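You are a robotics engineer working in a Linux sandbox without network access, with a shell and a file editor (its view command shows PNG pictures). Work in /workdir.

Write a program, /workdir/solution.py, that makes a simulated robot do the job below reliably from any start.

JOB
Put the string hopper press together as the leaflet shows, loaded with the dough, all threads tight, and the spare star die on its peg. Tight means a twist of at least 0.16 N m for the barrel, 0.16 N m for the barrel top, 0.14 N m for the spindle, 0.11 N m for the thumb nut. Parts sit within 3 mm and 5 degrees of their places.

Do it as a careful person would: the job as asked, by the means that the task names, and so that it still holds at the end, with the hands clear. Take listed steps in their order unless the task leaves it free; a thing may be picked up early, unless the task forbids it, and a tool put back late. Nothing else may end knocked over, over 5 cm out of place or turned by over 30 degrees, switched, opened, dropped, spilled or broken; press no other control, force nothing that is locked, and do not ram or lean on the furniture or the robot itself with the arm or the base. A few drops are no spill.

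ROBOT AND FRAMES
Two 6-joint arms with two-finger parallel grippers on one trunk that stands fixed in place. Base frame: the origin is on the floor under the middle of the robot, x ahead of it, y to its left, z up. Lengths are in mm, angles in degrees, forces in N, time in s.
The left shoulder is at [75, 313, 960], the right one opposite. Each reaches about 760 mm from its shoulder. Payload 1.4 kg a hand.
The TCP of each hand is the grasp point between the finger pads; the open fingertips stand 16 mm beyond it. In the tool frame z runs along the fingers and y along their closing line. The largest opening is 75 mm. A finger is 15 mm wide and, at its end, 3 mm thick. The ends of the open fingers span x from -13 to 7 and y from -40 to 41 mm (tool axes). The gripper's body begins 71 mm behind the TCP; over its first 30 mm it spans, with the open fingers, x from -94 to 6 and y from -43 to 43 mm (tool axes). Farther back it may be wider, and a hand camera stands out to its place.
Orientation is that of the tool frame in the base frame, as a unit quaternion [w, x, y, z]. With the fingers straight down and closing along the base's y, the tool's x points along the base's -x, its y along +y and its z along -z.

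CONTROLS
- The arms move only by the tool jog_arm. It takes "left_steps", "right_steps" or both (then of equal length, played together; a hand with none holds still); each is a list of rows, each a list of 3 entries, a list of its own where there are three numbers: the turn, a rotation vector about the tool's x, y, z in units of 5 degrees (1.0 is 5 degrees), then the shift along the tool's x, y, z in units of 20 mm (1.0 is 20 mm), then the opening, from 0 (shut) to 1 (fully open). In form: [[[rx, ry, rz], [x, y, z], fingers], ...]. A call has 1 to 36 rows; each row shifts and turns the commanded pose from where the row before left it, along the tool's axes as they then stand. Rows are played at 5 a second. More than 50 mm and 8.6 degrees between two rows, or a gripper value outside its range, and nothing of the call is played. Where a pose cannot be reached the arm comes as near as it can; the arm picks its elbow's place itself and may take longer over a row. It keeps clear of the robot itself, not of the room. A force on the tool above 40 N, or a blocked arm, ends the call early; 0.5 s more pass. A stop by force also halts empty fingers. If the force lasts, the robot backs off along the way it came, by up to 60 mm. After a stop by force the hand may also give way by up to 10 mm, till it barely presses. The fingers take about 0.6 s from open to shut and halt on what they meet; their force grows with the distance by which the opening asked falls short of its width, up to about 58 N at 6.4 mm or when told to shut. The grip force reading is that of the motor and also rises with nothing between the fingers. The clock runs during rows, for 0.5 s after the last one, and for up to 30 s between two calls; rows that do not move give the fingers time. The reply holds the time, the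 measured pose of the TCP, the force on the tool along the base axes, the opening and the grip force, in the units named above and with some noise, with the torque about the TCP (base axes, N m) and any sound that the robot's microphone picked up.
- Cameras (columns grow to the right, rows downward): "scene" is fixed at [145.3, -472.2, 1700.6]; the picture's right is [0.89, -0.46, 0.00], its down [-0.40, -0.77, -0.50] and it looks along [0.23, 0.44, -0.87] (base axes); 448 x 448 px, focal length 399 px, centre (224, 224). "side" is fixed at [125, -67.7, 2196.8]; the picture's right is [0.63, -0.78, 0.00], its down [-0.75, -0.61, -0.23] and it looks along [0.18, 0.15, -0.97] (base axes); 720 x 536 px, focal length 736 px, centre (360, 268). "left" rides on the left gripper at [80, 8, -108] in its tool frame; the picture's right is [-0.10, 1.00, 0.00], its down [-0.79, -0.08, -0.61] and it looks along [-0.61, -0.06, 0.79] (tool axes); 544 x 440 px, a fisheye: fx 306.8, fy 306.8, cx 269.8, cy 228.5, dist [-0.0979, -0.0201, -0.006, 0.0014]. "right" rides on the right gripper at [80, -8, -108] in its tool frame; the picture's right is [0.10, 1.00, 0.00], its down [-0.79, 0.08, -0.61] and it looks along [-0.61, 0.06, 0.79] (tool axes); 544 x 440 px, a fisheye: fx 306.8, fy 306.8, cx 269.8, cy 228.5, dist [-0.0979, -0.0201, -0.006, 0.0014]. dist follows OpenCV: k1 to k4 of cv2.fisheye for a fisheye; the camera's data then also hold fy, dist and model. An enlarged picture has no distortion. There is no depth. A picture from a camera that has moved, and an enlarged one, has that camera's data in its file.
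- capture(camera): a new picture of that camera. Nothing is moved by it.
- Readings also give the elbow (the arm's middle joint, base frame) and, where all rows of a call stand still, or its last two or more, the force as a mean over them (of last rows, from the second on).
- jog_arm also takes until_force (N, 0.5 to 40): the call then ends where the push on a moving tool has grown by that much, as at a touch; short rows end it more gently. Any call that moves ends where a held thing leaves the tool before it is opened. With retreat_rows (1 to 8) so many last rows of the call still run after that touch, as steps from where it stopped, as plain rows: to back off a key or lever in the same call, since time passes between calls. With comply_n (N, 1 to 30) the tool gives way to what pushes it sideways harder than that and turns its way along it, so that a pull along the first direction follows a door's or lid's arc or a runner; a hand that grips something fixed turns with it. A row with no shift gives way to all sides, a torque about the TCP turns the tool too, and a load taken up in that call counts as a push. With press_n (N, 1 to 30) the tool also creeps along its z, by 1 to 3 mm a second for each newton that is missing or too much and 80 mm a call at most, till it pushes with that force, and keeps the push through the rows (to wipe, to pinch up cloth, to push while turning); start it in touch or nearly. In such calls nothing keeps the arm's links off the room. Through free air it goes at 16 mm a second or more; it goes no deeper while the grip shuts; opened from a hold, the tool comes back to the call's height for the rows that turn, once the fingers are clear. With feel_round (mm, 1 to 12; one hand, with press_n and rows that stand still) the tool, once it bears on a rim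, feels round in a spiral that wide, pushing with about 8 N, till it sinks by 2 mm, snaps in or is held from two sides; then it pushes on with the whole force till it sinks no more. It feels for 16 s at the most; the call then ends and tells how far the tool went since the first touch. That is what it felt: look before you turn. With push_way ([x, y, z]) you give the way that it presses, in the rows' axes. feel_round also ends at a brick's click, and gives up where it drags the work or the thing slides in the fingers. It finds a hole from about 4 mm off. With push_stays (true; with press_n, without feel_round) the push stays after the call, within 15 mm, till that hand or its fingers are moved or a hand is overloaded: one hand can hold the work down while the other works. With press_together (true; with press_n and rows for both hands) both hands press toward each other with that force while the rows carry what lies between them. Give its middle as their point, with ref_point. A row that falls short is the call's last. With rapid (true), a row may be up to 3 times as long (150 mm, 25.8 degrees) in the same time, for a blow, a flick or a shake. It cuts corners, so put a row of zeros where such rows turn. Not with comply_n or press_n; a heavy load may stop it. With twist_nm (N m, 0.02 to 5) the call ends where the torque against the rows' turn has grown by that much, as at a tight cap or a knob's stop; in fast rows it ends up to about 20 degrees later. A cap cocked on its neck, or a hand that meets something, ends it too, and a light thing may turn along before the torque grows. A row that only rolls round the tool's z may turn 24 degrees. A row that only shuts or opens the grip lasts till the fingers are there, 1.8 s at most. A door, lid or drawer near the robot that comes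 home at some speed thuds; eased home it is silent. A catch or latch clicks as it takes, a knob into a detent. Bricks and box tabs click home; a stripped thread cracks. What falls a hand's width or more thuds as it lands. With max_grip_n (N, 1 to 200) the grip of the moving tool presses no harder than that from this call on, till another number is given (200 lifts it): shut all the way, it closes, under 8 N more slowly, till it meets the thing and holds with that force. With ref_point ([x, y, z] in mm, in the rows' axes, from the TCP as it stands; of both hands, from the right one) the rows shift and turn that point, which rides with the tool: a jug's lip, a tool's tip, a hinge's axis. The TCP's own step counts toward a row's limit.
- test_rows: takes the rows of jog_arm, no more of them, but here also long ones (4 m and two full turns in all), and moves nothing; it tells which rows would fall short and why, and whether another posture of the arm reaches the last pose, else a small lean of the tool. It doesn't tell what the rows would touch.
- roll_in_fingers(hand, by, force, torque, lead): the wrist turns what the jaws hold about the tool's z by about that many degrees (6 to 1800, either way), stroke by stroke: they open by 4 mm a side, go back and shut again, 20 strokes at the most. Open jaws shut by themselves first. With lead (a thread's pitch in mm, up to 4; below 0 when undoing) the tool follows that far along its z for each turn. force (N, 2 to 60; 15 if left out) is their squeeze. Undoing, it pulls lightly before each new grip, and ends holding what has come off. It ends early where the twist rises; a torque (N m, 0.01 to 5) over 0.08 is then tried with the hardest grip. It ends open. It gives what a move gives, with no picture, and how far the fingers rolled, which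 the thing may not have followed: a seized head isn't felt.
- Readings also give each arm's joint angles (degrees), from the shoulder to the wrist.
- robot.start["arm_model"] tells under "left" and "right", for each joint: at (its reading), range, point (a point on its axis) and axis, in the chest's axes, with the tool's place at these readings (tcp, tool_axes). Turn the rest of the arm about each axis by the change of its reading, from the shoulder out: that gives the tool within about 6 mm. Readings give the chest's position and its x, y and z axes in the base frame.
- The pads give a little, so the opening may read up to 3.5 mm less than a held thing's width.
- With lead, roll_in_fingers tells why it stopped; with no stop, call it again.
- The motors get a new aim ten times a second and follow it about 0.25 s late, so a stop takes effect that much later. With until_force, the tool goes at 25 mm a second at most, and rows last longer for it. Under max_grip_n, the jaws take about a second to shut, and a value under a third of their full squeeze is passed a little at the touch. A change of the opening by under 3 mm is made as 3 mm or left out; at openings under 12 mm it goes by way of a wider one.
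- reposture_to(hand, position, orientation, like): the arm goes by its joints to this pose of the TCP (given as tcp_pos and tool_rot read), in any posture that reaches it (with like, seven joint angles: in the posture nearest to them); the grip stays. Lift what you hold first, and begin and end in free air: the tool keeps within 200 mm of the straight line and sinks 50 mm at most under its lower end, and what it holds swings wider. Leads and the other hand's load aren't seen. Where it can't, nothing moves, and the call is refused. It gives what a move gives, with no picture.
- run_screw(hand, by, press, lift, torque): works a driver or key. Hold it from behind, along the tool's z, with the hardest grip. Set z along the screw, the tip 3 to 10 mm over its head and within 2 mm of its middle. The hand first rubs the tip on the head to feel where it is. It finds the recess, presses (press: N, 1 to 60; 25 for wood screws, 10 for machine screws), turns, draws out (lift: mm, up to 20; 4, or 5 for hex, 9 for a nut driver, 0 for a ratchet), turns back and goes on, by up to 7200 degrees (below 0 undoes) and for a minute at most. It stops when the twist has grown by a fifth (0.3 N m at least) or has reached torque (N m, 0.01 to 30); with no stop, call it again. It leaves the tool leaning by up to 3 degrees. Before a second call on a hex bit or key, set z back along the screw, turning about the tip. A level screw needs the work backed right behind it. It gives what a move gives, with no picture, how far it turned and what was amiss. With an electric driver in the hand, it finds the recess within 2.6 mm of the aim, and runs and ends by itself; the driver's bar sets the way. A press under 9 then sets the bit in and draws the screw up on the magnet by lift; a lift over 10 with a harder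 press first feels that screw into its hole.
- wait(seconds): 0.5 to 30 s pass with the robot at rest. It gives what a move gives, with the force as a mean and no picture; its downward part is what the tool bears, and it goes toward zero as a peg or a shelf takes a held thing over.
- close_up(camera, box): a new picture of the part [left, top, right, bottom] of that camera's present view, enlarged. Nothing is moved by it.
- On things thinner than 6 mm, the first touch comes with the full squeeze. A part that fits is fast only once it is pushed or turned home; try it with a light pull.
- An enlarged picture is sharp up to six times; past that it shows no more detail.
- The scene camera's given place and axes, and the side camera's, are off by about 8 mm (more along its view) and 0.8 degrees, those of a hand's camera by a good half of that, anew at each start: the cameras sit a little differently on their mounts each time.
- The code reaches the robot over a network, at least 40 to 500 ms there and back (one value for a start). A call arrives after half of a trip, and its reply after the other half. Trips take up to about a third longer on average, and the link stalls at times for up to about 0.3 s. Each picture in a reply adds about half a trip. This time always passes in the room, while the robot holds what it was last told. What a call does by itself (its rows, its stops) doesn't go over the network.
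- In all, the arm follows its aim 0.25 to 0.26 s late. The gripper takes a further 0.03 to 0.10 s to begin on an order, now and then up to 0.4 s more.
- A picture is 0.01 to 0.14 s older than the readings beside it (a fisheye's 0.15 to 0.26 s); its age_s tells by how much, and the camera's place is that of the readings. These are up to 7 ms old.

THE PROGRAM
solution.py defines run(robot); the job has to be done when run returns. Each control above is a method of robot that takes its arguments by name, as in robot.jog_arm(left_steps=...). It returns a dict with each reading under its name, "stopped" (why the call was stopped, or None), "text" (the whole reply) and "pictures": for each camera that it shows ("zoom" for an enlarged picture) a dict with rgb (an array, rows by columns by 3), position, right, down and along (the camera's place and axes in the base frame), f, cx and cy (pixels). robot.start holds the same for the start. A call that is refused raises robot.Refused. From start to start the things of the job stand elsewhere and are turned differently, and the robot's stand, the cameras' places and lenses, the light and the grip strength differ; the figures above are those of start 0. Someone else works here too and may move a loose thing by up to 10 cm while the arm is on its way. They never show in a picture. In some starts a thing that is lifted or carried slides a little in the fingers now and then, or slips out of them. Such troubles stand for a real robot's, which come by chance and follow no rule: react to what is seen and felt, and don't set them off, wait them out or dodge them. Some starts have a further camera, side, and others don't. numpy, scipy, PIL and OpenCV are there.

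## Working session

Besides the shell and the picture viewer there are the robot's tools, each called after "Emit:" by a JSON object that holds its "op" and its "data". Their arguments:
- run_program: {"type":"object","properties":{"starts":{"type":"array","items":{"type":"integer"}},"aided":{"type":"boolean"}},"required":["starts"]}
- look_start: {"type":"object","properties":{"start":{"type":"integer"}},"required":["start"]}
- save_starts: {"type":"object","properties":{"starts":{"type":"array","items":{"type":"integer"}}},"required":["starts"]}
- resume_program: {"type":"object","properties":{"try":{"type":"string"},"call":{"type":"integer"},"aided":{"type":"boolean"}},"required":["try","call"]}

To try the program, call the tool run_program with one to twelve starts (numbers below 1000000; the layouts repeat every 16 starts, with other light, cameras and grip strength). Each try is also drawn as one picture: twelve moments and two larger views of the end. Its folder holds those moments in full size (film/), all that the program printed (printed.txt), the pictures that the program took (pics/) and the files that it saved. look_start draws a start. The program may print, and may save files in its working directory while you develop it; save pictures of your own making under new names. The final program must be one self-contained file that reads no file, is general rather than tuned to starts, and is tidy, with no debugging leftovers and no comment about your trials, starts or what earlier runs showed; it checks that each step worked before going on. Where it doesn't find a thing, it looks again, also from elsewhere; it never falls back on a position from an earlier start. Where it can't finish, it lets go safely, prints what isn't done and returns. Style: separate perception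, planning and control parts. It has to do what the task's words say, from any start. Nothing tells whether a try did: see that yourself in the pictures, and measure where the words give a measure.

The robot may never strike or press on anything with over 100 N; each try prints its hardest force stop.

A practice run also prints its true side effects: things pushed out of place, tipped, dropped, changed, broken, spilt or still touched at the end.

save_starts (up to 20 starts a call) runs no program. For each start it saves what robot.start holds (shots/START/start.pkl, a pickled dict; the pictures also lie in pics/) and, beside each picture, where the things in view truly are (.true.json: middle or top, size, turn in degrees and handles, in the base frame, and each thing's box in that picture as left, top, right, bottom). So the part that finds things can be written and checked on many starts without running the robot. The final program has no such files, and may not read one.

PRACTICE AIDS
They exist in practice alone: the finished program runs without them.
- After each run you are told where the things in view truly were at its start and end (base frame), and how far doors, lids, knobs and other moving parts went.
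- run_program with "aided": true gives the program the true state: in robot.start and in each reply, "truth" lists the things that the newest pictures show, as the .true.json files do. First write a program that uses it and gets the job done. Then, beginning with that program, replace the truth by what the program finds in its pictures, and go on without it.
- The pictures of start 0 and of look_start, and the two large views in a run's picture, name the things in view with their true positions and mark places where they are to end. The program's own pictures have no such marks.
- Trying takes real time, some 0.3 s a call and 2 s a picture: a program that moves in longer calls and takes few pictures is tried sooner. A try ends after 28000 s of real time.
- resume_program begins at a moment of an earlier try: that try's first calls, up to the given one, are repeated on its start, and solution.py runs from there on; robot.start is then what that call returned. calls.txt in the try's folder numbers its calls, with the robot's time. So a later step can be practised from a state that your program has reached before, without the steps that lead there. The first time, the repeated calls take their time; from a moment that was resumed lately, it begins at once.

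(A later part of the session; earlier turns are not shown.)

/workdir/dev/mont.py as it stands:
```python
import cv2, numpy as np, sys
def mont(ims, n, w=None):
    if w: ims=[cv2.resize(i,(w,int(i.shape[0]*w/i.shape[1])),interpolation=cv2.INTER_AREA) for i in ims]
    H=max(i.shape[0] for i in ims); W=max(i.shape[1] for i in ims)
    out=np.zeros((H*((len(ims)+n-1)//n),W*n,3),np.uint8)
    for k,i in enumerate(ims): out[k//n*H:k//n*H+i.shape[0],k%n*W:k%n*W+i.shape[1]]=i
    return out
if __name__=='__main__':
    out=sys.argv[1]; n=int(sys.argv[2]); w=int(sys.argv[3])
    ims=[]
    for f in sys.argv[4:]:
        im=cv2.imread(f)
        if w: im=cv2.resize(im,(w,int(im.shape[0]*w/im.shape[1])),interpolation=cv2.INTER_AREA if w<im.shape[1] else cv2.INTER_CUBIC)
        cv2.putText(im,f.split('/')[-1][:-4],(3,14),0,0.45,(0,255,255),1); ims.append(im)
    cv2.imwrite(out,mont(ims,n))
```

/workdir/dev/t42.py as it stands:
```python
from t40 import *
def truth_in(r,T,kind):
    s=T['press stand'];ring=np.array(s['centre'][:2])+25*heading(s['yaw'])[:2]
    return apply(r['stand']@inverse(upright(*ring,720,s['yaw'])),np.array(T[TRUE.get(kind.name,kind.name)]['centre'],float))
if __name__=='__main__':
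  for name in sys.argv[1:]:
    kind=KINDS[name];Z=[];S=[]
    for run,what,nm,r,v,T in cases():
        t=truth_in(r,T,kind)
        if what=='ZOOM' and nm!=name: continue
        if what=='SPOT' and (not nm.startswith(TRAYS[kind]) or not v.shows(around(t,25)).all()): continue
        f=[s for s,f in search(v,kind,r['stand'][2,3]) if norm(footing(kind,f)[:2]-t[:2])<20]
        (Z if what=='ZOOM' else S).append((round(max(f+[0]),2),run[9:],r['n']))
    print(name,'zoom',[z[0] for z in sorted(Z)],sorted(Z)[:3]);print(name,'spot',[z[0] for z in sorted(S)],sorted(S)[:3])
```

Emit:
{"op": "run_program", "data": {"starts": [228,229,230,231,232,233,234,235,236,237,238,239]}}

```text
start 228: the program ran to its end; ended at 1389 s after 669 calls; force stops 0; side effects: none; picture: runs/104_start228/film.png
truly, at the start (base frame, mm): press stand middle [437.0, 146.0, 761.0], turned 25.0 degrees; brass die middle [367.0, 351.0, 735.0], turned -89.0 degrees; star die middle [366.0, 456.0, 735.0], turned -89.0 degrees; dough roll middle [430.0, 410.0, 751.0], turned -108.0 degrees; piston middle [365.0, -53.0, 736.0], turned -90.0 degrees; cross handle middle [440.0, -104.0, 731.0], turned -90.0 degrees; barrel middle [520.0, -54.0, 765.0], turned -90.0 degrees; barrel top middle [526.0, 357.0, 742.0], turned -63.0 degrees; spindle middle [519.0, -159.0, 769.0], turned -90.0 degrees; thumb nut middle [364.0, -158.0, 736.0], turned -90.0 degrees; parts tray middle [431.0, 412.0, 727.0], turned -89.0 degrees; parts tray middle [439.0, -114.0, 733.0], turned -90.0 degrees
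truly, at the end (base frame, mm): press stand middle [354.0, 130.0, 761.0], turned 37.0 degrees; brass die middle [374.0, 145.0, 800.0], turned -157.0 degrees; star die middle [302.0, 92.0, 741.0], turned -176.0 degrees; dough roll middle [376.0, 145.0, 829.0], turned -124.0 degrees; piston middle [373.0, 145.0, 868.0], turned -68.0 degrees; cross handle middle [374.0, 146.0, 961.0], turned -35.0 degrees; barrel middle [374.0, 145.0, 831.0], turned -19.0 degrees; barrel top middle [374.0, 145.0, 880.0], turned -45.0 degrees; spindle middle [374.0, 145.0, 927.0], turned -35.0 degrees; thumb nut middle [374.0, 145.0, 974.0], turned 3.0 degrees; parts tray middle [431.0, 412.0, 727.0], turned -89.0 degrees; parts tray middle [439.0, -114.0, 733.0], turned -90.0 degrees; yellow t-shirt middle [482.0, 750.0, 742.0], its own corners (two of the hem, then the upper outer ends) [[431.0, 727.0, 723.0], [486.0, 756.0, 722.0], [515.0, 688.0, 721.0], [438.0, 865.0, 721.0]], the middle of its top edge [528.0, 785.0, 722.0], 22% lying open
Attempt 1 to fit the dough failed: a move was stopped: stopped in row 6 (left hand): the held thing left the tool; the commanded pose is now the measured one.
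The press is together, and the star die is on its peg.

start 229: the program ran to its end; ended at 1433 s after 689 calls; force stops 0; side effects: none; picture: runs/104_start229/film.png
truly, at the start (base frame, mm): press stand middle [537.0, -7.0, 761.0], turned -98.0 degrees; brass die middle [412.0, 218.0, 735.0], turned -96.0 degrees; star die middle [422.0, 322.0, 735.0], turned -96.0 degrees; dough roll middle [499.0, 330.0, 751.0], turned -174.0 degrees; piston middle [385.0, -200.0, 736.0], turned -89.0 degrees; cross handle middle [461.0, -248.0, 731.0], turned -89.0 degrees; barrel middle [539.0, -196.0, 765.0], turned -89.0 degrees; barrel top middle [482.0, 238.0, 742.0], turned -94.0 degrees; spindle middle [542.0, -301.0, 769.0], turned -89.0 degrees; thumb nut middle [387.0, -305.0, 736.0], turned -89.0 degrees; parts tray middle [461.0, -258.0, 733.0], turned -89.0 degrees; parts tray middle [482.0, 271.0, 727.0], turned -96.0 degrees
truly, at the end (base frame, mm): press stand middle [382.0, -17.0, 761.0], turned -97.0 degrees; brass die middle [379.0, -42.0, 800.0], turned -130.0 degrees; star die middle [391.0, 46.0, 741.0], turned 177.0 degrees; dough roll middle [381.0, -43.0, 829.0], turned 133.0 degrees; piston middle [380.0, -41.0, 868.0], turned -67.0 degrees; cross handle middle [379.0, -42.0, 961.0], turned -170.0 degrees; barrel middle [379.0, -42.0, 831.0], turned -5.0 degrees; barrel top middle [379.0, -42.0, 880.0], turned -80.0 degrees; spindle middle [379.0, -42.0, 927.0], turned 9.0 degrees; thumb nut middle [379.0, -42.0, 974.0], turned -6.0 degrees; parts tray middle [482.0, 271.0, 727.0], turned -96.0 degrees; parts tray middle [461.0, -258.0, 733.0], turned -89.0 degrees; yellow t-shirt middle [532.0, 600.0,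 742.0], its own corners (two of the hem, then the upper outer ends) [[481.0, 576.0, 723.0], [536.0, 606.0, 722.0], [565.0, 538.0, 721.0], [488.0, 715.0, 721.0]], the middle of its top edge [578.0, 635.0, 722.0], 22% lying open
The press is together, and the star die is on its peg.

start 230: the program ran to its end; ended at 1486 s after 759 calls; force stops 0; side effects: none; picture: runs/104_start230/film.png
truly, at the start (base frame, mm): press stand middle [500.0, 110.0, 761.0], turned 93.0 degrees; brass die middle [412.0, 320.0, 735.0], turned -89.0 degrees; star die middle [411.0, 425.0, 735.0], turned -89.0 degrees; dough roll middle [561.0, 414.0, 751.0], turned -116.0 degrees; piston middle [393.0, -106.0, 736.0], turned -88.0 degrees; cross handle middle [469.0, -153.0, 731.0], turned -88.0 degrees; barrel middle [547.0, -101.0, 765.0], turned -88.0 degrees; barrel top middle [514.0, 323.0, 742.0], turned -18.0 degrees; spindle middle [550.0, -206.0, 769.0], turned -88.0 degrees; thumb nut middle [395.0, -210.0, 736.0], turned -88.0 degrees; parts tray middle [476.0, 381.0, 727.0], turned -89.0 degrees; parts tray middle [469.0, -163.0, 733.0], turned -88.0 degrees
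truly, at the end (base frame, mm): press stand middle [388.0, 89.0, 761.0], turned 104.0 degrees; brass die middle [382.0, 113.0, 800.0], turned -121.0 degrees; star die middle [402.0, 27.0, 741.0], turned -144.0 degrees; dough roll middle [384.0, 112.0, 829.0], turned -154.0 degrees; piston middle [383.0, 113.0, 868.0], turned -69.0 degrees; cross handle middle [382.0, 113.0, 961.0], turned -111.0 degrees; barrel middle [382.0, 113.0, 831.0], turned -31.0 degrees; barrel top middle [382.0, 113.0, 880.0], turned 7.0 degrees; spindle middle [382.0, 113.0, 927.0], turned -20.0 degrees; thumb nut middle [382.0, 113.0, 974.0], turned -43.0 degrees; parts tray middle [477.0, 381.0, 727.0], turned -89.0 degrees; parts tray middle [469.0, -163.0, 733.0], turned -88.0 degrees; yellow t-shirt middle [532.0, 700.0, 742.0], its own corners (two of the hem, then the upper outer ends) [[481.0, 677.0, 723.0], [536.0, 706.0, 722.0], [564.0, 638.0, 721.0], [488.0, 815.0, 721.0]], the middle of its top edge [577.0, 735.0, 722.0], 22% lying open
Attempt 1 to fit the barrel top failed: the barrel top is not as it was.
The press is together, and the star die is on its peg.

start 231: the program ran to its end; ended at 2000 s after 975 calls; force stops 0; side effects: none; picture: runs/104_start231/film.png
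truly, at the start (base frame, mm): press stand middle [548.0, -3.0, 761.0], turned 130.0 degrees; brass die middle [441.0, 221.0, 735.0], turned -94.0 degrees; star die middle [449.0, 326.0, 735.0], turned -94.0 degrees; dough roll middle [569.0, 316.0, 751.0], turned -94.0 degrees; piston middle [403.0, -216.0, 736.0], turned -89.0 degrees; cross handle middle [479.0, -264.0, 731.0], turned -89.0 degrees; barrel middle [558.0, -213.0, 765.0], turned -89.0 degrees; barrel top middle [588.0, 246.0, 742.0], turned -8.0 degrees; spindle middle [560.0, -318.0, 769.0], turned -89.0 degrees; thumb nut middle [405.0, -321.0, 736.0], turned -89.0 degrees; parts tray middle [479.0, -274.0, 733.0], turned -89.0 degrees; parts tray middle [511.0, 276.0, 727.0], turned -94.0 degrees; yellow t-shirt middle [532.0, 600.0, 742.0], its own corners (two of the hem, then the upper outer ends) [[481.0, 576.0, 723.0], [536.0, 606.0, 722.0], [565.0, 538.0, 721.0], [488.0, 715.0, 721.0]], the middle of its top edge [578.0, 635.0, 722.0], 22% lying open
truly, at the end (base frame, mm): press stand middle [417.0, -19.0, 761.0], turned 144.0 degrees; brass die middle [397.0, -4.0, 800.0], turned -125.0 degrees; star die middle [468.0, -58.0, 741.0], turned -177.0 degrees; dough roll middle [398.0, -6.0, 829.0], turned -142.0 degrees; piston middle [396.0, -4.0, 868.0], turned -61.0 degrees; cross handle middle [396.0, -4.0, 961.0], turned -159.0 degrees; barrel middle [397.0, -4.0, 831.0], turned -33.0 degrees; barrel top middle [397.0, -4.0, 880.0], turned 15.0 degrees; spindle middle [397.0, -4.0, 927.0], turned 18.0 degrees; thumb nut middle [397.0, -4.0, 974.0], turned 12.0 degrees; parts tray middle [479.0, -274.0, 733.0], turned -89.0 degrees; parts tray middle [511.0, 276.0, 727.0],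 turned -94.0 degrees; yellow t-shirt middle [532.0, 600.0, 742.0], its own corners (two of the hem, then the upper outer ends) [[481.0, 576.0, 723.0], [536.0, 606.0, 722.0], [565.0, 538.0, 721.0], [488.0, 715.0, 721.0]], the middle of its top edge [578.0, 635.0, 722.0], 22% lying open
Attempt 1 to fit the star die failed: the star die does not go in.
Attempt 1 to fit the barrel failed: a move was stopped: stopped in row 8 (right hand): the held thing left the tool; the commanded pose is now the measured one.
The press is together, and the star die is on its peg.

start 232: the program ran to its end; ended at 1649 s after 885 calls; force stops 0; side effects: none; picture: runs/104_start232/film.png
truly, at the start (base frame, mm): press stand middle [573.0, 78.0, 761.0], turned 6.0 degrees; brass die middle [424.0, 261.0, 735.0], turned -87.0 degrees; star die middle [419.0, 366.0, 735.0], turned -87.0 degrees; dough roll middle [609.0, 389.0, 751.0], turned -113.0 degrees; piston middle [403.0, -140.0, 736.0], turned -96.0 degrees; cross handle middle [473.0, -198.0, 731.0], turned -96.0 degrees; barrel middle [558.0, -156.0, 765.0], turned -96.0 degrees; barrel top middle [518.0, 359.0, 742.0], turned 180.0 degrees; spindle middle [547.0, -260.0, 769.0], turned -96.0 degrees; thumb nut middle [393.0, -245.0, 736.0], turned -96.0 degrees; parts tray middle [486.0, 325.0, 727.0], turned -87.0 degrees; parts tray middle [472.0, -208.0, 733.0], turned -96.0 degrees
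truly, at the end (base frame, mm): press stand middle [404.0, 37.0, 761.0], turned 6.0 degrees; brass die middle [429.0, 39.0, 800.0], turned -117.0 degrees; star die middle [341.0, 31.0, 741.0], turned -97.0 degrees; dough roll middle [429.0, 38.0, 829.0], turned -159.0 degrees; piston middle [430.0, 40.0, 868.0], turned -78.0 degrees; cross handle middle [429.0, 40.0, 961.0], turned -122.0 degrees; barrel middle [429.0, 40.0, 831.0], turned -30.0 degrees; barrel top middle [429.0, 40.0, 880.0], turned -167.0 degrees; spindle middle [429.0, 40.0, 927.0], turned -35.0 degrees; thumb nut middle [429.0, 40.0, 974.0], turned -56.0 degrees; parts tray middle [486.0, 325.0, 727.0], turned -87.0 degrees; parts tray middle [472.0, -208.0, 733.0], turned -96.0 degrees; yellow t-shirt middle [532.0, 650.0, 742.0], its own corners (two of the hem, then the upper outer ends) [[481.0, 626.0, 723.0], [536.0, 656.0, 722.0], [565.0, 588.0, 721.0], [488.0, 765.0, 721.0]], the middle of its top edge [578.0, 685.0, 722.0], 22% lying open
The press is together, and the star die is on its peg.

start 233: the program ran to its end; ended at 1606 s after 757 calls; force stops 0; side effects: none; picture: runs/104_start233/film.png
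truly, at the start (base frame, mm): press stand middle [520.0, 152.0, 761.0], turned -103.0 degrees; brass die middle [368.0, 375.0, 735.0], turned -85.0 degrees; star die middle [359.0, 480.0, 735.0], turned -85.0 degrees; dough roll middle [496.0, 452.0, 751.0], turned 43.0 degrees; piston middle [335.0, -73.0, 736.0], turned -81.0 degrees; cross handle middle [417.0, -111.0, 731.0], turned -81.0 degrees; barrel middle [489.0, -49.0, 765.0], turned -81.0 degrees; barrel top middle [457.0, 348.0, 742.0], turned -107.0 degrees; spindle middle [504.0, -153.0, 769.0], turned -81.0 degrees; thumb nut middle [351.0, -176.0, 736.0], turned -81.0 degrees; parts tray middle [427.0, 441.0, 727.0], turned -85.0 degrees; parts tray middle [418.0, -121.0, 733.0], turned -81.0 degrees
truly, at the end (base frame, mm): press stand middle [333.0, 121.0, 761.0], turned -98.0 degrees; brass die middle [329.0, 97.0, 800.0], turned -135.0 degrees; star die middle [342.0, 185.0, 741.0], turned -77.0 degrees; dough roll middle [330.0, 95.0, 829.0], turned -10.0 degrees; piston middle [329.0, 96.0, 868.0], turned -65.0 degrees; cross handle middle [329.0, 96.0, 961.0], turned -98.0 degrees; barrel middle [329.0, 96.0, 831.0], turned 2.0 degrees; barrel top middle [329.0, 96.0, 880.0], turned -89.0 degrees; spindle middle [329.0, 96.0, 927.0], turned -8.0 degrees; thumb nut middle [329.0, 96.0, 974.0], turned -27.0 degrees; parts tray middle [427.0, 441.0, 727.0], turned -85.0 degrees; parts tray middle [418.0, -121.0, 733.0], turned -81.0 degrees; yellow t-shirt middle [482.0, 750.0, 742.0], its own corners (two of the hem, then the upper outer ends) [[431.0, 727.0, 723.0], [486.0, 756.0, 722.0], [515.0, 688.0, 721.0], [438.0, 865.0, 721.0]], the middle of its top edge [528.0, 785.0, 722.0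], 22% lying open
The press is together, and the star die is on its peg.

start 234: the program ran to its end; ended at 1325 s after 662 calls; force stops 0; side effects: none; picture: runs/104_start234/film.png
truly, at the start (base frame, mm): press stand middle [582.0, -41.0, 761.0], turned -111.0 degrees; brass die middle [415.0, 155.0, 735.0], turned -90.0 degrees; star die middle [415.0, 260.0, 735.0], turned -90.0 degrees; dough roll middle [555.0, 287.0, 751.0], turned -38.0 degrees; piston middle [400.0, -246.0, 736.0], turned -88.0 degrees; cross handle middle [477.0, -293.0, 731.0], turned -88.0 degrees; barrel middle [555.0, -240.0, 765.0], turned -88.0 degrees; barrel top middle [590.0, 141.0, 742.0], turned 56.0 degrees; spindle middle [559.0, -345.0, 769.0], turned -88.0 degrees; thumb nut middle [404.0, -351.0, 736.0], turned -88.0 degrees; yellow t-shirt middle [532.0, 550.0, 742.0], its own corners (two of the hem, then the upper outer ends) [[481.0, 526.0, 723.0], [536.0, 556.0, 722.0], [565.0, 488.0, 721.0], [488.0, 665.0, 721.0]], the middle of its top edge [577.0, 585.0, 722.0], 22% lying open; parts tray middle [480.0, 215.0, 727.0], turned -90.0 degrees; parts tray middle [477.0, -303.0, 733.0], turned -88.0 degrees
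truly, at the end (base frame, mm): press stand middle [415.0, -37.0, 761.0], turned -123.0 degrees; brass die middle [401.0, -58.0, 800.0], turned -115.0 degrees; star die middle [449.0, 17.0, 741.0], turned -61.0 degrees; dough roll middle [401.0, -60.0, 829.0], turned -82.0 degrees; piston middle [402.0, -58.0, 868.0], turned -62.0 degrees; cross handle middle [401.0, -58.0, 961.0], turned 13.0 degrees; barrel middle [401.0, -58.0, 831.0], turned 1.0 degrees; barrel top middle [401.0, -58.0, 880.0], turned 66.0 degrees; spindle middle [401.0, -58.0, 927.0], turned 14.0 degrees; thumb nut middle [401.0, -58.0, 974.0], turned 21.0 degrees; parts tray middle [477.0, -303.0, 733.0], turned -88.0 degrees; yellow t-shirt middle [532.0, 550.0, 742.0], its own corners (two of the hem, then the upper outer ends) [[481.0, 526.0, 723.0], [536.0, 556.0, 722.0], [565.0, 488.0, 721.0], [488.0, 665.0, 721.0]], the middle of its top edge [577.0, 585.0, 722.0], 22% lying open; parts tray middle [480.0, 215.0, 727.0], turned -90.0 degrees
The press is together, and the star die is on its peg.

start 235: the program ran to its end; ended at 1428 s after 734 calls; force stops 0; side effects: none; picture: runs/104_start235/film.png
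truly, at the start (base frame, mm): press stand middle [514.0, 171.0, 761.0], turned 19.0 degrees; brass die middle [415.0, 355.0, 735.0], turned -90.0 degrees; star die middle [415.0, 460.0, 735.0], turned -90.0 degrees; dough roll middle [536.0, 488.0, 751.0], turned 91.0 degrees; piston middle [410.0, -51.0, 736.0], turned -89.0 degrees; cross handle middle [487.0, -99.0, 731.0], turned -89.0 degrees; barrel middle [565.0, -47.0, 765.0], turned -89.0 degrees; barrel top middle [530.0, 384.0, 742.0], turned -80.0 degrees; spindle middle [568.0, -152.0, 769.0], turned -89.0 degrees; thumb nut middle [413.0, -156.0, 736.0], turned -89.0 degrees; parts tray middle [480.0, 415.0, 727.0], turned -90.0 degrees
truly, at the end (base frame, mm): press stand middle [407.0, 129.0, 761.0], turned 19.0 degrees; brass die middle [431.0, 137.0, 800.0], turned -123.0 degrees; star die middle [347.0, 109.0, 741.0], turned -106.0 degrees; piston middle [431.0, 137.0, 868.0], turned -67.0 degrees; cross handle middle [431.0, 138.0, 961.0], turned -40.0 degrees; barrel middle [431.0, 138.0, 831.0], turned -19.0 degrees; barrel top middle [431.0, 138.0, 880.0], turned -61.0 degrees; spindle middle [431.0, 138.0, 927.0], turned -40.0 degrees; thumb nut middle [431.0, 138.0, 974.0], turned 5.0 degrees; parts tray middle [480.0, 415.0, 727.0], turned -90.0 degrees; parts tray middle [487.0, -109.0, 733.0], turned -89.0 degrees
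The press is together, and the star die is on its peg.

start 236: the program ran to its end; ended at 1396 s after 694 calls; force stops 0; side effects: none; picture: runs/104_start236/film.png
truly, at the start (base frame, mm): press stand middle [497.0, 54.0, 761.0], turned 124.0 degrees; brass die middle [365.0, 255.0, 735.0], turned -90.0 degrees; star die middle [365.0, 360.0, 735.0], turned -90.0 degrees; dough roll middle [523.0, 376.0, 751.0], turned 178.0 degrees; piston middle [353.0, -154.0, 736.0], turned -93.0 degrees; cross handle middle [425.0, -208.0, 731.0], turned -93.0 degrees; barrel middle [508.0, -163.0, 765.0], turned -93.0 degrees; barrel top middle [485.0, 255.0, 742.0], turned -90.0 degrees; spindle middle [502.0, -268.0, 769.0], turned -93.0 degrees; thumb nut middle [347.0, -258.0, 736.0], turned -93.0 degrees; parts tray middle [430.0, 315.0, 727.0], turned -90.0 degrees; parts tray middle [424.0, -218.0, 733.0], turned -93.0 degrees
truly, at the end (base frame, mm): press stand middle [354.0, 40.0, 761.0], turned 121.0 degrees; brass die middle [340.0, 61.0, 800.0], turned -122.0 degrees; star die middle [386.0, -15.0, 741.0], turned -145.0 degrees; dough roll middle [340.0, 62.0, 829.0], turned 129.0 degrees; piston middle [340.0, 61.0, 868.0], turned -66.0 degrees; cross handle middle [340.0, 61.0, 961.0], turned -169.0 degrees; barrel middle [341.0, 61.0, 831.0], turned 0.0 degrees; barrel top middle [341.0, 61.0, 880.0], turned -62.0 degrees; spindle middle [341.0, 61.0, 927.0], turned 11.0 degrees; thumb nut middle [341.0, 61.0, 974.0], turned 2.0 degrees; parts tray middle [430.0, 315.0, 727.0], turned -90.0 degrees; parts tray middle [424.0, -218.0, 733.0], turned -93.0 degrees; yellow t-shirt middle [482.0, 650.0, 742.0], its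 own corners (two of the hem, then the upper outer ends) [[431.0, 627.0, 723.0], [486.0, 656.0, 722.0], [515.0, 588.0, 721.0], [438.0, 765.0, 721.0]], the middle of its top edge [528.0, 685.0, 722.0], 22% lying open
The press is together, and the star die is on its peg.

start 237: the program ran to its end; ended at 1494 s after 750 calls; force stops 0; side effects: none; picture: runs/104_start237/film.png
truly, at the start (base frame, mm): press stand middle [530.0, -40.0, 761.0], turned 172.0 degrees; brass die middle [370.0, 173.0, 735.0], turned -92.0 degrees; star die middle [374.0, 278.0, 735.0], turned -92.0 degrees; dough roll middle [471.0, 287.0, 751.0], turned -19.0 degrees; piston middle [332.0, -216.0, 736.0], turned -92.0 degrees; cross handle middle [405.0, -269.0, 731.0], turned -92.0 degrees; barrel middle [487.0, -222.0, 765.0], turned -92.0 degrees; barrel top middle [543.0, 153.0, 742.0], turned -124.0 degrees; spindle middle [483.0, -327.0, 769.0], turned -92.0 degrees; thumb nut middle [328.0, -321.0, 736.0], turned -92.0 degrees; parts tray middle [405.0, -279.0, 733.0], turned -92.0 degrees; parts tray middle [437.0, 231.0, 727.0], turned -92.0 degrees
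truly, at the end (base frame, mm): press stand middle [375.0, -31.0, 761.0], turned 175.0 degrees; brass die middle [350.0, -29.0, 800.0], turned -118.0 degrees; star die middle [439.0, -36.0, 741.0], turned -130.0 degrees; dough roll middle [350.0, -31.0, 829.0], turned -65.0 degrees; piston middle [351.0, -29.0, 868.0], turned -64.0 degrees; cross handle middle [350.0, -29.0, 961.0], turned -168.0 degrees; barrel middle [351.0, -29.0, 831.0], turned -2.0 degrees; barrel top middle [351.0, -29.0, 880.0], turned -101.0 degrees; spindle middle [351.0, -29.0, 927.0], turned 14.0 degrees; thumb nut middle [351.0, -29.0, 974.0], turned 7.0 degrees; parts tray middle [405.0, -279.0, 733.0], turned -92.0 degrees; yellow t-shirt middle [482.0, 550.0, 742.0], its own corners (two of the hem, then the upper outer ends) [[431.0, 527.0, 723.0], [486.0, 556.0, 722.0], [515.0, 488.0, 721.0], [438.0, 665.0, 721.0]], the middle of its top edge [527.0, 585.0, 722.0], 22% lying open; parts tray middle [437.0, 231.0, 727.0], turned -92.0 degrees
Attempt 1 to fit the cross handle failed: the cross handle cannot be brought to its place.
Attempt 2 to fit the cross handle failed: the cross handle cannot be brought to its place.
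Attempt 3 to fit the cross handle failed: the cross handle cannot be brought to its place.
Attempt 4 to fit the cross handle failed: the cross handle cannot be brought to its place.
The press is together, and the star die is on its peg.

start 238: the program ran to its end; ended at 1646 s after 733 calls; force stops 0; side effects: none; picture: runs/104_start238/film.png
truly, at the start (base frame, mm): press stand middle [543.0, 121.0, 761.0], turned -176.0 degrees; brass die middle [439.0, 294.0, 735.0], turned -88.0 degrees; star die middle [435.0, 399.0, 735.0], turned -88.0 degrees; dough roll middle [508.0, 376.0, 751.0], turned 164.0 degrees; piston middle [398.0, -116.0, 736.0], turned -89.0 degrees; cross handle middle [474.0, -165.0, 731.0], turned -89.0 degrees; barrel middle [553.0, -114.0, 765.0], turned -89.0 degrees; barrel top middle [586.0, 316.0, 742.0], turned 177.0 degrees; spindle middle [555.0, -219.0, 769.0], turned -89.0 degrees; thumb nut middle [400.0, -221.0, 736.0], turned -89.0 degrees; parts tray middle [502.0, 357.0, 727.0], turned -88.0 degrees; parts tray middle [474.0, -175.0, 733.0], turned -89.0 degrees
truly, at the end (base frame, mm): press stand middle [411.0, 58.0, 761.0], turned -170.0 degrees; brass die middle [386.0, 54.0, 800.0], turned -124.0 degrees; star die middle [473.0, 69.0, 741.0], turned -133.0 degrees; dough roll middle [388.0, 52.0, 829.0], turned 116.0 degrees; piston middle [387.0, 54.0, 868.0], turned -70.0 degrees; cross handle middle [386.0, 54.0, 961.0], turned -111.0 degrees; barrel middle [386.0, 54.0, 831.0], turned -3.0 degrees; barrel top middle [386.0, 54.0, 880.0], turned -166.0 degrees; spindle middle [386.0, 54.0, 927.0], turned -22.0 degrees; thumb nut middle [386.0, 54.0, 974.0], turned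 -28.0 degrees; parts tray middle [502.0, 357.0, 727.0], turned -88.0 degrees; parts tray middle [474.0, -175.0, 733.0], turned -89.0 degrees; yellow t-shirt middle [532.0, 700.0, 742.0], its own corners (two of the hem, then the upper outer ends) [[481.0, 676.0, 723.0], [536.0, 706.0, 722.0], [565.0, 638.0, 721.0], [488.0, 815.0, 721.0]], the middle of its top edge [578.0, 735.0, 722.0], 22% lying open
The press is together, and the star die is on its peg.

start 239: the program ran to its end; ended at 1500 s after 716 calls; force stops 0; side effects: none; picture: runs/104_start239/film.png
truly, at the start (base frame, mm): press stand middle [529.0, 29.0, 761.0], turned 8.0 degrees; brass die middle [357.0, 268.0, 735.0], turned -89.0 degrees; star die middle [355.0, 373.0, 735.0], turned -89.0 degrees; dough roll middle [465.0, 353.0, 751.0], turned 18.0 degrees; piston middle [339.0, -168.0, 736.0], turned -86.0 degrees; cross handle middle [417.0, -212.0, 731.0], turned -86.0 degrees; barrel middle [494.0, -157.0, 765.0], turned -86.0 degrees; barrel top middle [477.0, 270.0, 742.0], turned -89.0 degrees; spindle middle [501.0, -262.0, 769.0], turned -86.0 degrees; thumb nut middle [346.0, -272.0, 736.0], turned -86.0 degrees; parts tray middle [418.0, -222.0, 733.0], turned -86.0 degrees; parts tray middle [421.0, 329.0, 727.0], turned -89.0 degrees
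truly, at the end (base frame, mm): press stand middle [363.0, -3.0, 761.0], turned 5.0 degrees; brass die middle [388.0, -1.0, 800.0], turned -126.0 degrees; star die middle [299.0, -7.0, 741.0], turned 126.0 degrees; dough roll middle [389.0, -2.0, 829.0], turned -32.0 degrees; piston middle [388.0, -1.0, 868.0], turned -68.0 degrees; cross handle middle [388.0, 0.0, 961.0], turned -172.0 degrees; barrel middle [388.0, 0.0, 831.0], turned -2.0 degrees; barrel top middle [388.0, 0.0, 880.0], turned -70.0 degrees; spindle middle [388.0, 0.0, 927.0], turned 9.0 degrees; thumb nut middle [388.0, 0.0, 974.0], turned 6.0 degrees; parts tray middle [421.0, 329.0, 727.0], turned -89.0 degrees; parts tray middle [418.0, -222.0, 733.0], turned -86.0 degrees; yellow t-shirt middle [482.0, 650.0, 742.0], its own corners (two of the hem, then the upper outer ends) [[431.0, 627.0, 723.0], [486.0, 656.0, 722.0], [515.0, 588.0, 721.0], [438.0, 765.0, 721.0]], the middle of its top edge [528.0, 685.0, 722.0], 22% lying open
The press is together, and the star die is on its peg.
```

View /workdir/runs/104_start235/film.png

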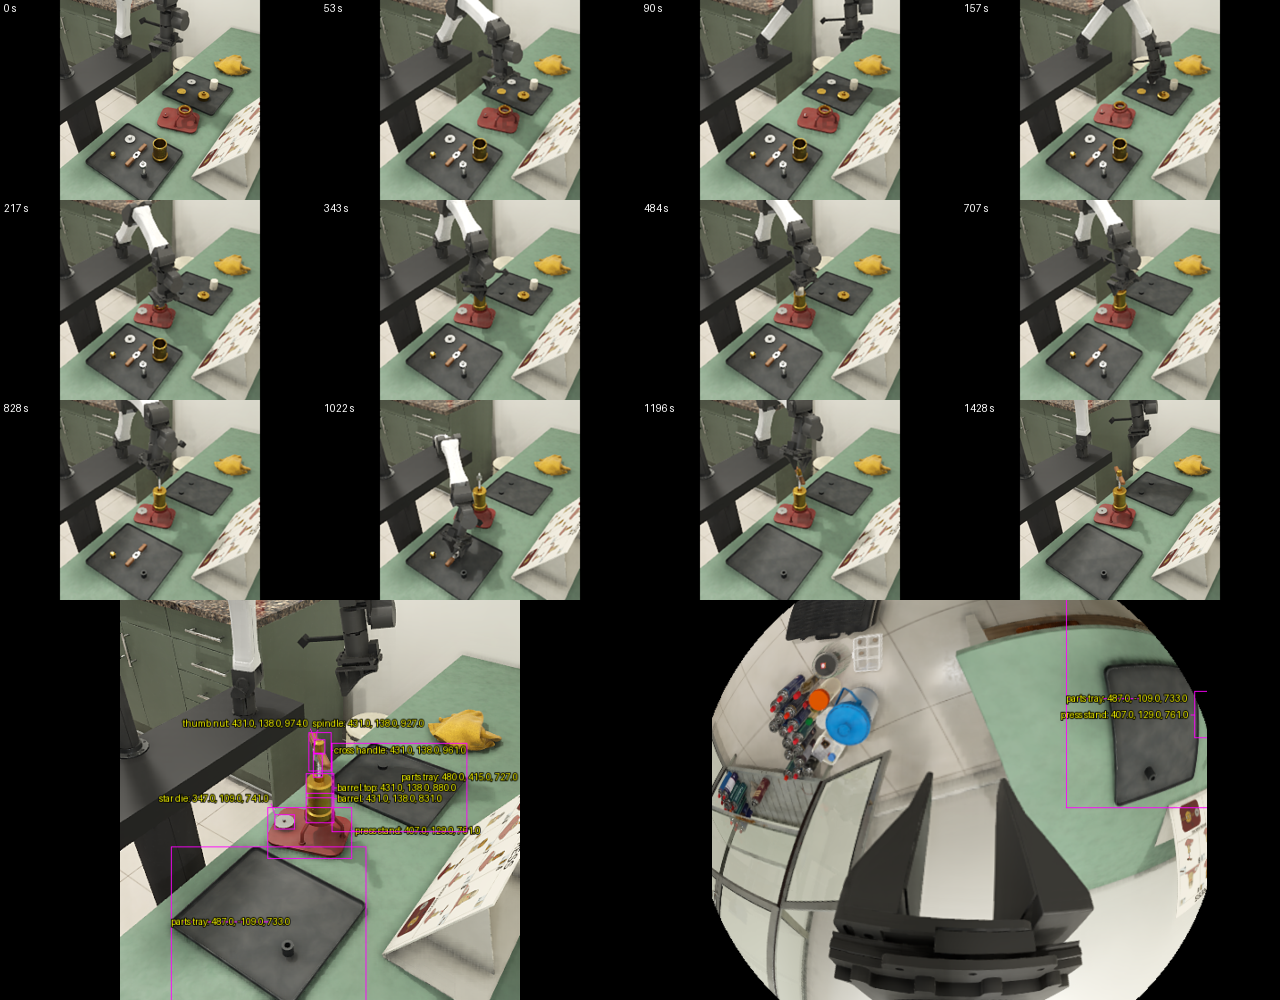

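```bash
cd /workdir; cat runs/104_start237/printed.txt; sed -n 1,6p runs/104_start237/calls.txt | cut -c1-200; ls runs/104_start237/pics | grep png | awk -F_ '$1>520 && $1<680' | tr '\n' ' '; sed -n 95,243p src/40_plan.py
```

```text
Attempt 1 to fit the cross handle failed: the cross handle cannot be brought to its place.
Attempt 2 to fit the cross handle failed: the cross handle cannot be brought to its place.
Attempt 3 to fit the cross handle failed: the cross handle cannot be brought to its place.
Attempt 4 to fit the cross handle failed: the cross handle cannot be brought to its place.
The press is together, and the star die is on its peg.
1 2.4 s reposture_to
2 5.9 s jog_arm
3 6.8 s reposture_to
4 10.5 s jog_arm
5 10.7 s close_up
6 11.1 s capture
547_zoom.png 548_zoom.png 552_zoom.png 554_zoom.png 572_zoom.png 578_zoom.png 604_zoom.png 606_zoom.png 611_zoom.png 613_zoom.png 617_zoom.png 619_zoom.png 628_zoom.png 631_zoom.png 633_zoom.png 636_zoom.png 639_zoom.png 643_zoom.png 648_zoom.png 656_zoom.png 658_zoom.png 666_zoom.png 668_zoom.png 675_zoom.png     """The posture with the hand lifted as far toward a height as it goes, drawn in if need be."""
    tool = arm.forward(joints)[0]
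    inward = -heading(outward(arm, tool[:3, 3]))
    for rise, drawn in product(np.arange(height - tool[2, 3], 0, -40), range(0, 200, 20)):
        posture = reach(arm, shifted(tool, UP * rise + inward * drawn), joints)
        if posture is not None:
            return posture
    return joints


def free_path(world, arm, goal):
    """Joint angles that lead to the goal posture over the things on the table.

    Near its two ends, which may lie close to something, the path needs less room.
    """
    gap = max(arm.gap, arm.asked_gap)
    ends = np.array([arm.forward(joints)[0][:3, 3] for joints in (arm.joints, goal)])
    rooms = np.array([clearance(world, arm, joints, gap) - 2 for joints in (arm.joints, goal)])

    def spare_room(joints):
        aside = np.linalg.norm(arm.forward(joints)[0][:2, 3] - ends[:, :2], axis=1)
        return clearance(world, arm, joints, gap) - min(TRAVEL_ROOM, *(rooms + 0.6 * aside))

    best = (-np.inf, [goal])
    for height in np.r_[0, np.arange(ends[:, 2].min() + 25, world.table + 380, 25)]:
        path = [*(raised(arm, end, height) for end in (arm.joints, goal) if height), goal]
        spare = np.inf
        for a, b in zip([arm.joints, *path], path):
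            for joints in np.linspace(a, b, 3 + int(np.abs(b - a).max() / 2.5))[1:-1]:
                if spare > best[0]:
                    spare = min(spare, spare_room(joints))
        if spare >= 0:
            return path
        best = max(best, (spare, path), key=lambda item: item[0])
    if best[0] < 12 - TRAVEL_ROOM:
        raise Trouble("there is no free way for the arm")
    return best[1]


def vantage(world, arm, point, distance, turn=0.0, tilt=10.0, roll=0.0, below=10.0):
    """A posture in which the camera sees a point from a distance, clear of the fingertips."""
    eye = arm.mount[:3, 3]
    sight = rotation((0, below, 0)) @ unit(FINGERTIP - eye)
    for more in range(0, 45, 5):
        for share in (1.0, 0.6):
            yaw = outward(arm, point) + turn * share
            tool = hand_pose(np.zeros(3), yaw, tilt + more, roll * share)
            tool = shifted(tool, point - apply(tool, eye + sight * distance))
            joints = reach(arm, tool, margin=5)
            if joints is not None and clearance(world, arm, joints, FULL_GAP) > 40:
                return joints
    return None


def rate_posture(world, arm, tip, yaw, tilt, gap, rise, without=None, roll=0.0):
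    """What it costs to work at a point with this hand pose, coming from rise mm above.

    At the press, where no part is left out, the fine work wants the elbow bent further.
    """
    tool = hand_pose(tip, yaw, tilt, roll)
    joints = reach(arm, tool, margin=6)
    if joints is None:
        return np.inf
    above = reach(arm, shifted(tool, UP * rise), joints, 4)
    if above is None:
        return np.inf
    room = clearance(world, arm, joints, gap, without, tips=False)
    stretch = max(BENT_ELBOW - min(joints[2], above[2]), 0)
    stretch += 0.5 * max(STEADY_ELBOW - joints[2], 0) * (without is None)
    return np.inf if room < 3 else 1.5 * max(14 - room, 0) + 0.5 * stretch


def best_yaw(world, arm, tip, yaws, *posture):
    """The cheapest of some bearings (cost, yaw) for the hand, its posture's cost included.

    Bearings that have been tried at this place cost more.
    """
    tried = np.array([yaw for place, yaw in world.tried if norm((place - tip)[:2]) < 20])
    best = (np.inf, None)
    for cost, yaw in sorted(yaws):
        cost += 8 * np.exp(-(wrap(tried - yaw) / 20) ** 2).sum()
        if cost < best[0]:
            best = min(best, (cost + rate_posture(world, arm, tip, yaw, *posture), yaw),
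                       key=lambda item: item[0])
    return best


def rate_yaws(arm, point, yaws=None):
    """These bearings, or all, each with a cost for turning the hand from straight out."""
    straight = outward(arm, point)
    yaws = straight + np.arange(-105, 106, 15) if yaws is None else yaws
    return [(0.08 * abs(wrap(yaw - straight)), yaw) for yaw in yaws]


def grip_on(kind, frame):
    return kind.waist if has_fallen(frame) else kind.grip


def hover_height(kind, grip):
    """How far from its grip the hand waits before it comes down on a part."""
    if grip is kind.waist:
        return min(kind.radius, kind.height) + 25
    return max(kind.height - grip.height + 15, 28)


def lean_toward(frame, yaw):
    """How far a part leans toward a bearing. The hand's tilt must grow by that to right it."""
    return np.degrees(np.arctan2(frame[:3, 2] @ heading(yaw), frame[2, 2]))


def crosswise(kind, frame):
    """The bearing that the hand must have, or have reversed, to grip a part; None if any does."""
    if kind is HANDLE:
        return yaw_of(frame)
    return bearing(frame[:3, 2]) if abs(frame[2, 2]) < 0.99 else None


def grasp_pose(kind, frame, grip, yaw, tilt):
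    """The tool's pose for gripping a loose part, from about this bearing."""
    across = crosswise(kind, frame)
    yaw = yaw if across is None else yaw + wrap(across - yaw, 180)
    height = grip.height if has_fallen(frame) else grip.height_at(tilt + lean_toward(frame, yaw))
    tool = hand_pose(apply(frame, (grip.along, 0, height)), yaw, tilt, grip.roll)
    return backed(tool, -7) if has_fallen(frame) else tool


def stances(arm, kind, frame):
    """The ways to face a loose part: bearings with their costs, and its lean toward them."""
    point, across = frame[:3, 3], crosswise(kind, frame)
    if across is None:
        leans = (-180, 180) if has_fallen(frame) else (0,)
        return [(rate_yaws(arm, point), lean) for lean in leans]
    leans = [(yaw, lean_toward(frame, yaw)) for yaw in (across, across + 180)]
    leans += [(yaw, lean - 360 * np.sign(lean)) for yaw, lean in leans if abs(lean) > 160]
    return [(rate_yaws(arm, point, [yaw]), lean) for yaw, lean in leans]


def remoteness(arm, frame):
    """The cost of working far from the shoulder, where the hand's pose is known less well."""
    return 0.05 * norm((arm.foot - frame[:3, 3])[:2])


def rate_grasp(world, arm, kind, grip, yaws, tilt):
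    """The cheapest of some bearings for gripping a loose part with this tilt, after its cost."""
    tip = apply(grasp_pose(kind, world.loose[kind], grip, yaws[0][1], tilt), FINGERTIP)
    rise = hover_height(kind, grip)
    return best_yaw(world, arm, tip, yaws, tilt, grip.opening, rise, kind, grip.roll)
```

```bash
cd /workdir; sed -n 1,94p src/40_plan.py; sed -n 264,345p src/40_plan.py; ls runs/092_start173/cp*; python3 dev/mont.py /tmp/m.jpg 4 390 runs/104_start237/pics/{547,554,572,578,604,606,611,613}_zoom.png
```

```text
# ======================================================================
# Planning: postures, grasps and paths
# ======================================================================

STRAIGHT_ELBOW, BENT_ELBOW, STEADY_ELBOW = 20.0, 50.0, 75.0
TILTS, STEEP_TILTS = range(-40, 50, 5), range(-65, 75, 5)
TRAVEL_ROOM = 30.0
LONGEST_STROKE = 150.0
RISE = 15.0         # how far over its mouth a part is brought before it is lined up


@dataclass
class Grasp:
    """How a hand is to take a loose part."""

    arm: "Arm"
    grip: Grip
    yaw: float
    tilt: float
    release: tuple = None       # the place, bearing and tilt, if the part is to be set down again


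def hand_pose(tip, yaw, tilt, roll=0.0):
    """The tool's pose with the fingertips at a point, tilted from down toward the bearing yaw."""
    axes = rotation((0, 0, yaw)) @ rotation((0, 180 - tilt, 0)) @ rotation((roll, 0, 0))
    return pose(tip - axes @ FINGERTIP, axes)


def hand_yaw(tool):
    return bearing(tool[:3, 1]) - 90


def hand_tilt(tool):
    return np.degrees(np.arctan2(tool[:3, 2] @ heading(hand_yaw(tool)), -tool[2, 2]))


def backed(tool, distance):
    """The tool's pose drawn back along its fingers."""
    return shifted(tool, -distance * tool[:3, 2])


def outward(arm, point):
    return bearing(point - arm.foot)


def reach(arm, tool, near=None, margin=3.0):
    """Joint angles for a pose of the tool that keep a margin to the limits, or None."""
    low, high = arm.chain.low + margin, arm.chain.high - margin
    low[2] = max(low[2], STRAIGHT_ELBOW + 2 * margin)
    if near is None:
        swing = np.sign(arm.chain.axes[0, 2]) * outward(arm, tool[:3, 3])
        near = np.array([swing, 35, 85, 50, 90, 0.0])
    return solve_joints(arm.forward, tool, near, low, high)


def clearance(world, arm, joints, gap, without=None, tips=True):
    """The least room between the arm with its load and the table, its things or the trunk."""
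    tool, _, places, _ = arm.forward(joints)
    balls = hand_balls(5 * round(gap / 5))
    balls = balls if tips else balls[balls[:, 2] < 4]
    fingers = tool[:3, 2]
    motor = places[4] + 25 * unit(np.cross(fingers, np.cross(places[4] - places[5], fingers)))
    points = np.vstack([apply(tool, balls[:, :3]), np.linspace(places[2], places[4], 5), motor])
    radii = np.r_[balls[:, 3], [45] * 5, 44]
    if arm.held and tips:
        corners = np.vstack(Group(arm.held.shapes, tool @ arm.hold).hulls())[::2]
        points, radii = np.vstack([points, corners]), np.r_[radii, np.zeros(len(corners))]
    room = min((points[:, 2] - radii).min() - world.table - TRAY_FLOOR,
               (TRUNK.distance(points) - radii).min(), 60)
    for body in world.obstacles(without):
        near = np.linalg.norm(points[:, :2] - body.position[:2], axis=1) - radii < 130 + room
        if near.any():
            room = min(room, (body.distance(points[near]) - radii[near]).min())
    return room


def straight_path(arm, goal, step=15.0, whole=True):
    """Joint angles that take the hand along a straight line to a pose, or as far as it can go."""
    start, joints, path = arm.tool, arm.joints, []
    twist = difference(goal, start)
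    count = 1 + int(max(norm(twist[:3]) / step, norm(twist[3:]) / 8))
    for share in np.arange(1, count + 1) / count:
        joints = reach(arm, nudged(start, share * twist), joints, margin=0.5)
        if joints is None and (whole or not path):
            raise Trouble("a pose is out of reach")
        if joints is None:
            break
        path.append(joints)
    return path


def raised(arm, joints, height):
def plan_grasp(world, arms, kind):
    """A grasp in which a loose part can be brought straight to its seat, or None.

    The spindle cannot be stood up on the tray, so the hand may bring it at a steeper tilt.
    """
    frame, steepest, best = world.loose[kind], 70 if kind is SPINDLE else 46, (np.inf, None)
    grip = grip_on(kind, frame)
    for arm in sorted(arms, key=lambda arm: remoteness(arm, frame)):
        far = remoteness(arm, frame)
        for yaws, lean in stances(arm, kind, frame):
            for tilt in sorted(TILTS, key=lambda tilt: abs(tilt + lean - kind.tilt)):
                cost = far + 0.4 * abs(tilt + lean - kind.tilt)
                if cost < best[0] and -3 < tilt + lean < steepest:
                    cost += plan_seating(world, arm, kind, tilt + lean)[0]
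                    if cost < best[0]:
                        more, yaw = rate_grasp(world, arm, kind, grip, yaws, tilt)
                        if cost + more < best[0]:
                            best = cost + more, Grasp(arm, grip, yaw, tilt)
    return best[1]


def plan_nudge(world, arms, aside):
    """The arm, its bearing and its tilt for closing the fingers over the ring from a side."""
    tip, plans = apply(world.stand, UP * RING_TOP), []
    for arm, tilt in product(arms, range(0, 50, 10)):
        yaws = [(cost + 40 * abs(np.cos(np.radians(yaw - aside))), yaw)
                for cost, yaw in rate_yaws(arm, tip)]
        cost, yaw = best_yaw(world, arm, tip, yaws, tilt, FULL_GAP, 30)
        plans.append((cost + 0.6 * tilt, (arm, yaw, tilt)))
    cost, plan = min(plans, key=lambda item: item[0])
    if cost == np.inf:
        raise Trouble("the ring is out of reach")
    return plan


def release_options(world, arm, kind):
    """Places, bearings and tilts at which the hand can let go of a fallen part, with their costs.

    At a steep tilt the hand has to stay a little higher. The handle is set on one end beside
    the place, and tips over onto it toward the hand.
    """
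    lift, options = UP * (kind.radius - 4), []
    places = sorted(world.level_places(kind), key=lambda place: norm(place - arm.foot))[:2]
    for place, turn, tilt in product(places, (-105, -75, 0, 75, 105), STEEP_TILTS):
        yaw = outward(arm, place) + turn
        if kind is HANDLE:
            half = kind.radius * np.sign(tilt) * heading(yaw)
            if not world.has_room(kind, np.linspace(place - half, place + half, 9)):
                continue
            place = place + 0.8 * half
        for drop in (-3, 9, 21):
            cost = rate_posture(world, arm, place + lift + UP * drop, yaw, tilt, FULL_GAP, 35, kind)
            if cost < np.inf:
                options.append((cost + 25 * drop / kind.radius, (place + UP * drop, yaw, tilt)))
    return options


def rate_release(arm, kind, place, yaw, lean):
    """What it costs to let go of a part that leans so far toward the bearing yaw.

    Best of all it comes to stand. Else it should lie with its head across the arm's line and
    a little toward the robot, from where the hand can turn it farthest.
    """
    if kind is HANDLE:
        return 0.25 * abs(lean) if abs(lean) < 82 else np.inf
    tipping = np.degrees(np.arctan2(kind.radius, kind.height / 2))
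    if abs(lean) < 0.85 * tipping and not kind.holder:
        return 0.7 * abs(lean)
    head = abs(wrap(yaw + 180 * (lean < 0) - outward(arm, place)))
    return min(60 + 0.5 * rest + 2 * abs(abs(lean) - rest) + 0.5 * abs(head - 105)
               for rest in kind.leans)


def plan_righting(world, arms, kind):
    """A grasp in which a fallen part can be set down better than it lies, or None."""
    frame, best = world.loose[kind], (np.inf, None)
    grip = grip_on(kind, frame)
    for arm in arms:
        releases, far = release_options(world, arm, kind), remoteness(arm, frame)
        for (yaws, lean), tilt in product(stances(arm, kind, frame), STEEP_TILTS):
            cost, yaw = rate_grasp(world, arm, kind, grip, yaws, tilt)
            for more, (place, facing, final) in releases if cost < np.inf else ():
runs/092_start173/cp0055_prepare_.pkl
runs/092_start173/cp0076_draw_stand_near_.pkl
runs/092_start173/cp0087_take_die.pkl
runs/092_start173/cp0110_place_die.pkl
runs/092_start173/cp0111_fit_die.pkl
runs/092_start173/cp0120_take_die.pkl
runs/092_start173/cp0133_place_die.pkl
runs/092_start173/cp0134_fit_die.pkl
runs/092_start173/cp0143_take_barrel.pkl
runs/092_start173/cp0161_place_barrel.pkl
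runs/092_start173/cp0229_fit_barrel.pkl
runs/092_start173/cp0241_take_dough.pkl
runs/092_start173/cp0255_place_dough.pkl
runs/092_start173/cp0256_fit_dough.pkl
runs/092_start173/cp0267_take_piston.pkl
runs/092_start173/cp0279_place_piston.pkl
runs/092_start173/cp0280_fit_piston.pkl
runs/092_start173/cp0291_take_top.pkl
runs/092_start173/cp0312_place_top.pkl
runs/092_start173/cp0381_fit_top.pkl
runs/092_start173/cp0390_take_spindle.pkl
runs/092_start173/cp0406_place_spindle.pkl
runs/092_start173/cp0489_fit_spindle.pkl
runs/092_start173/cp0496_take_handle.pkl
runs/092_start173/cp0519_place_handle.pkl
runs/092_start173/cp0520_fit_handle.pkl
runs/092_start173/cp0529_take_nut.pkl
runs/092_start173/cp0542_place_nut.pkl
runs/092_start173/cp0670_fit_nut.pkl
```

```bash
cd /workdir; grep -ln "restore\|cp0" dev/t*.py | tail -3; sed -n 1,30p dev/t44.py | cut -c1-220; cat dev/load.py 2>/dev/null | head -30; ls dev/*.py | grep -v "/[tx][0-9]"
```

```text
dev/t39.py
dev/t52.py
dev/t53.py
from t42 import *
class RK:
    def __init__(s,st): s.stand=st;s.table=st[2,3]
out=[];W={}
sel=sys.argv[1]
for run,what,nm,r,v,T in cases():
    if int(run[9:])%2!=int(sel): continue
    w=World(RK(r['stand']))
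    for kind in (PARTS if what=='SPOT' else [KINDS[nm]]):
        t=truth_in(r,T,kind);found=w.sight(v,kind,False)
        good=[x.score for x in found if norm(footing(kind,x.pose)[:2]-t[:2])<28]
        bad=[(x.score*(1-.6*ramp(norm(x.pose[:3,3]-v.eye),430,750)),x.pose[:2,3].round().tolist(),min(PARTS,key=lambda k:norm(truth_in(r,T,k)[:2]-x.pose[:2,3])).name,round(min(norm(truth_in(r,T,k)[:2]-x.pose[:2,3]) for k
        vis=what=='ZOOM' or (nm.startswith(TRAYS[kind]) and v.shows(around(t,25)).all())
        out.append((run[9:],what,nm,r['n'],kind.name,vis,max(good+[0]),max(bad+[(0,None,None,0)],key=lambda b:b[0])))
pickle.dump(out,open('/tmp/o%s.pkl'%sel,'wb'))
dev/bench.py
dev/core.py
dev/e1.py
dev/e10.py
dev/e2.py
dev/e3.py
dev/e4.py
dev/e5.py
dev/e6.py
dev/e7.py
dev/ed.py
dev/full.py
dev/holds.py
dev/hooks.py
dev/k1.py
dev/k2.py
dev/k3.py
dev/k4.py
dev/k5.py
dev/kin0.py
dev/leaf.py
dev/lib0.py
dev/lint.py
dev/looks.py
dev/meas.py
dev/mont.py
dev/q.py
dev/res_driver.py
dev/s1.py
dev/s3.py
dev/s4.py
dev/s5.py
dev/s6.py
dev/s7.py
dev/s8.py
dev/t.py
dev/truth.py
dev/tw.py
```

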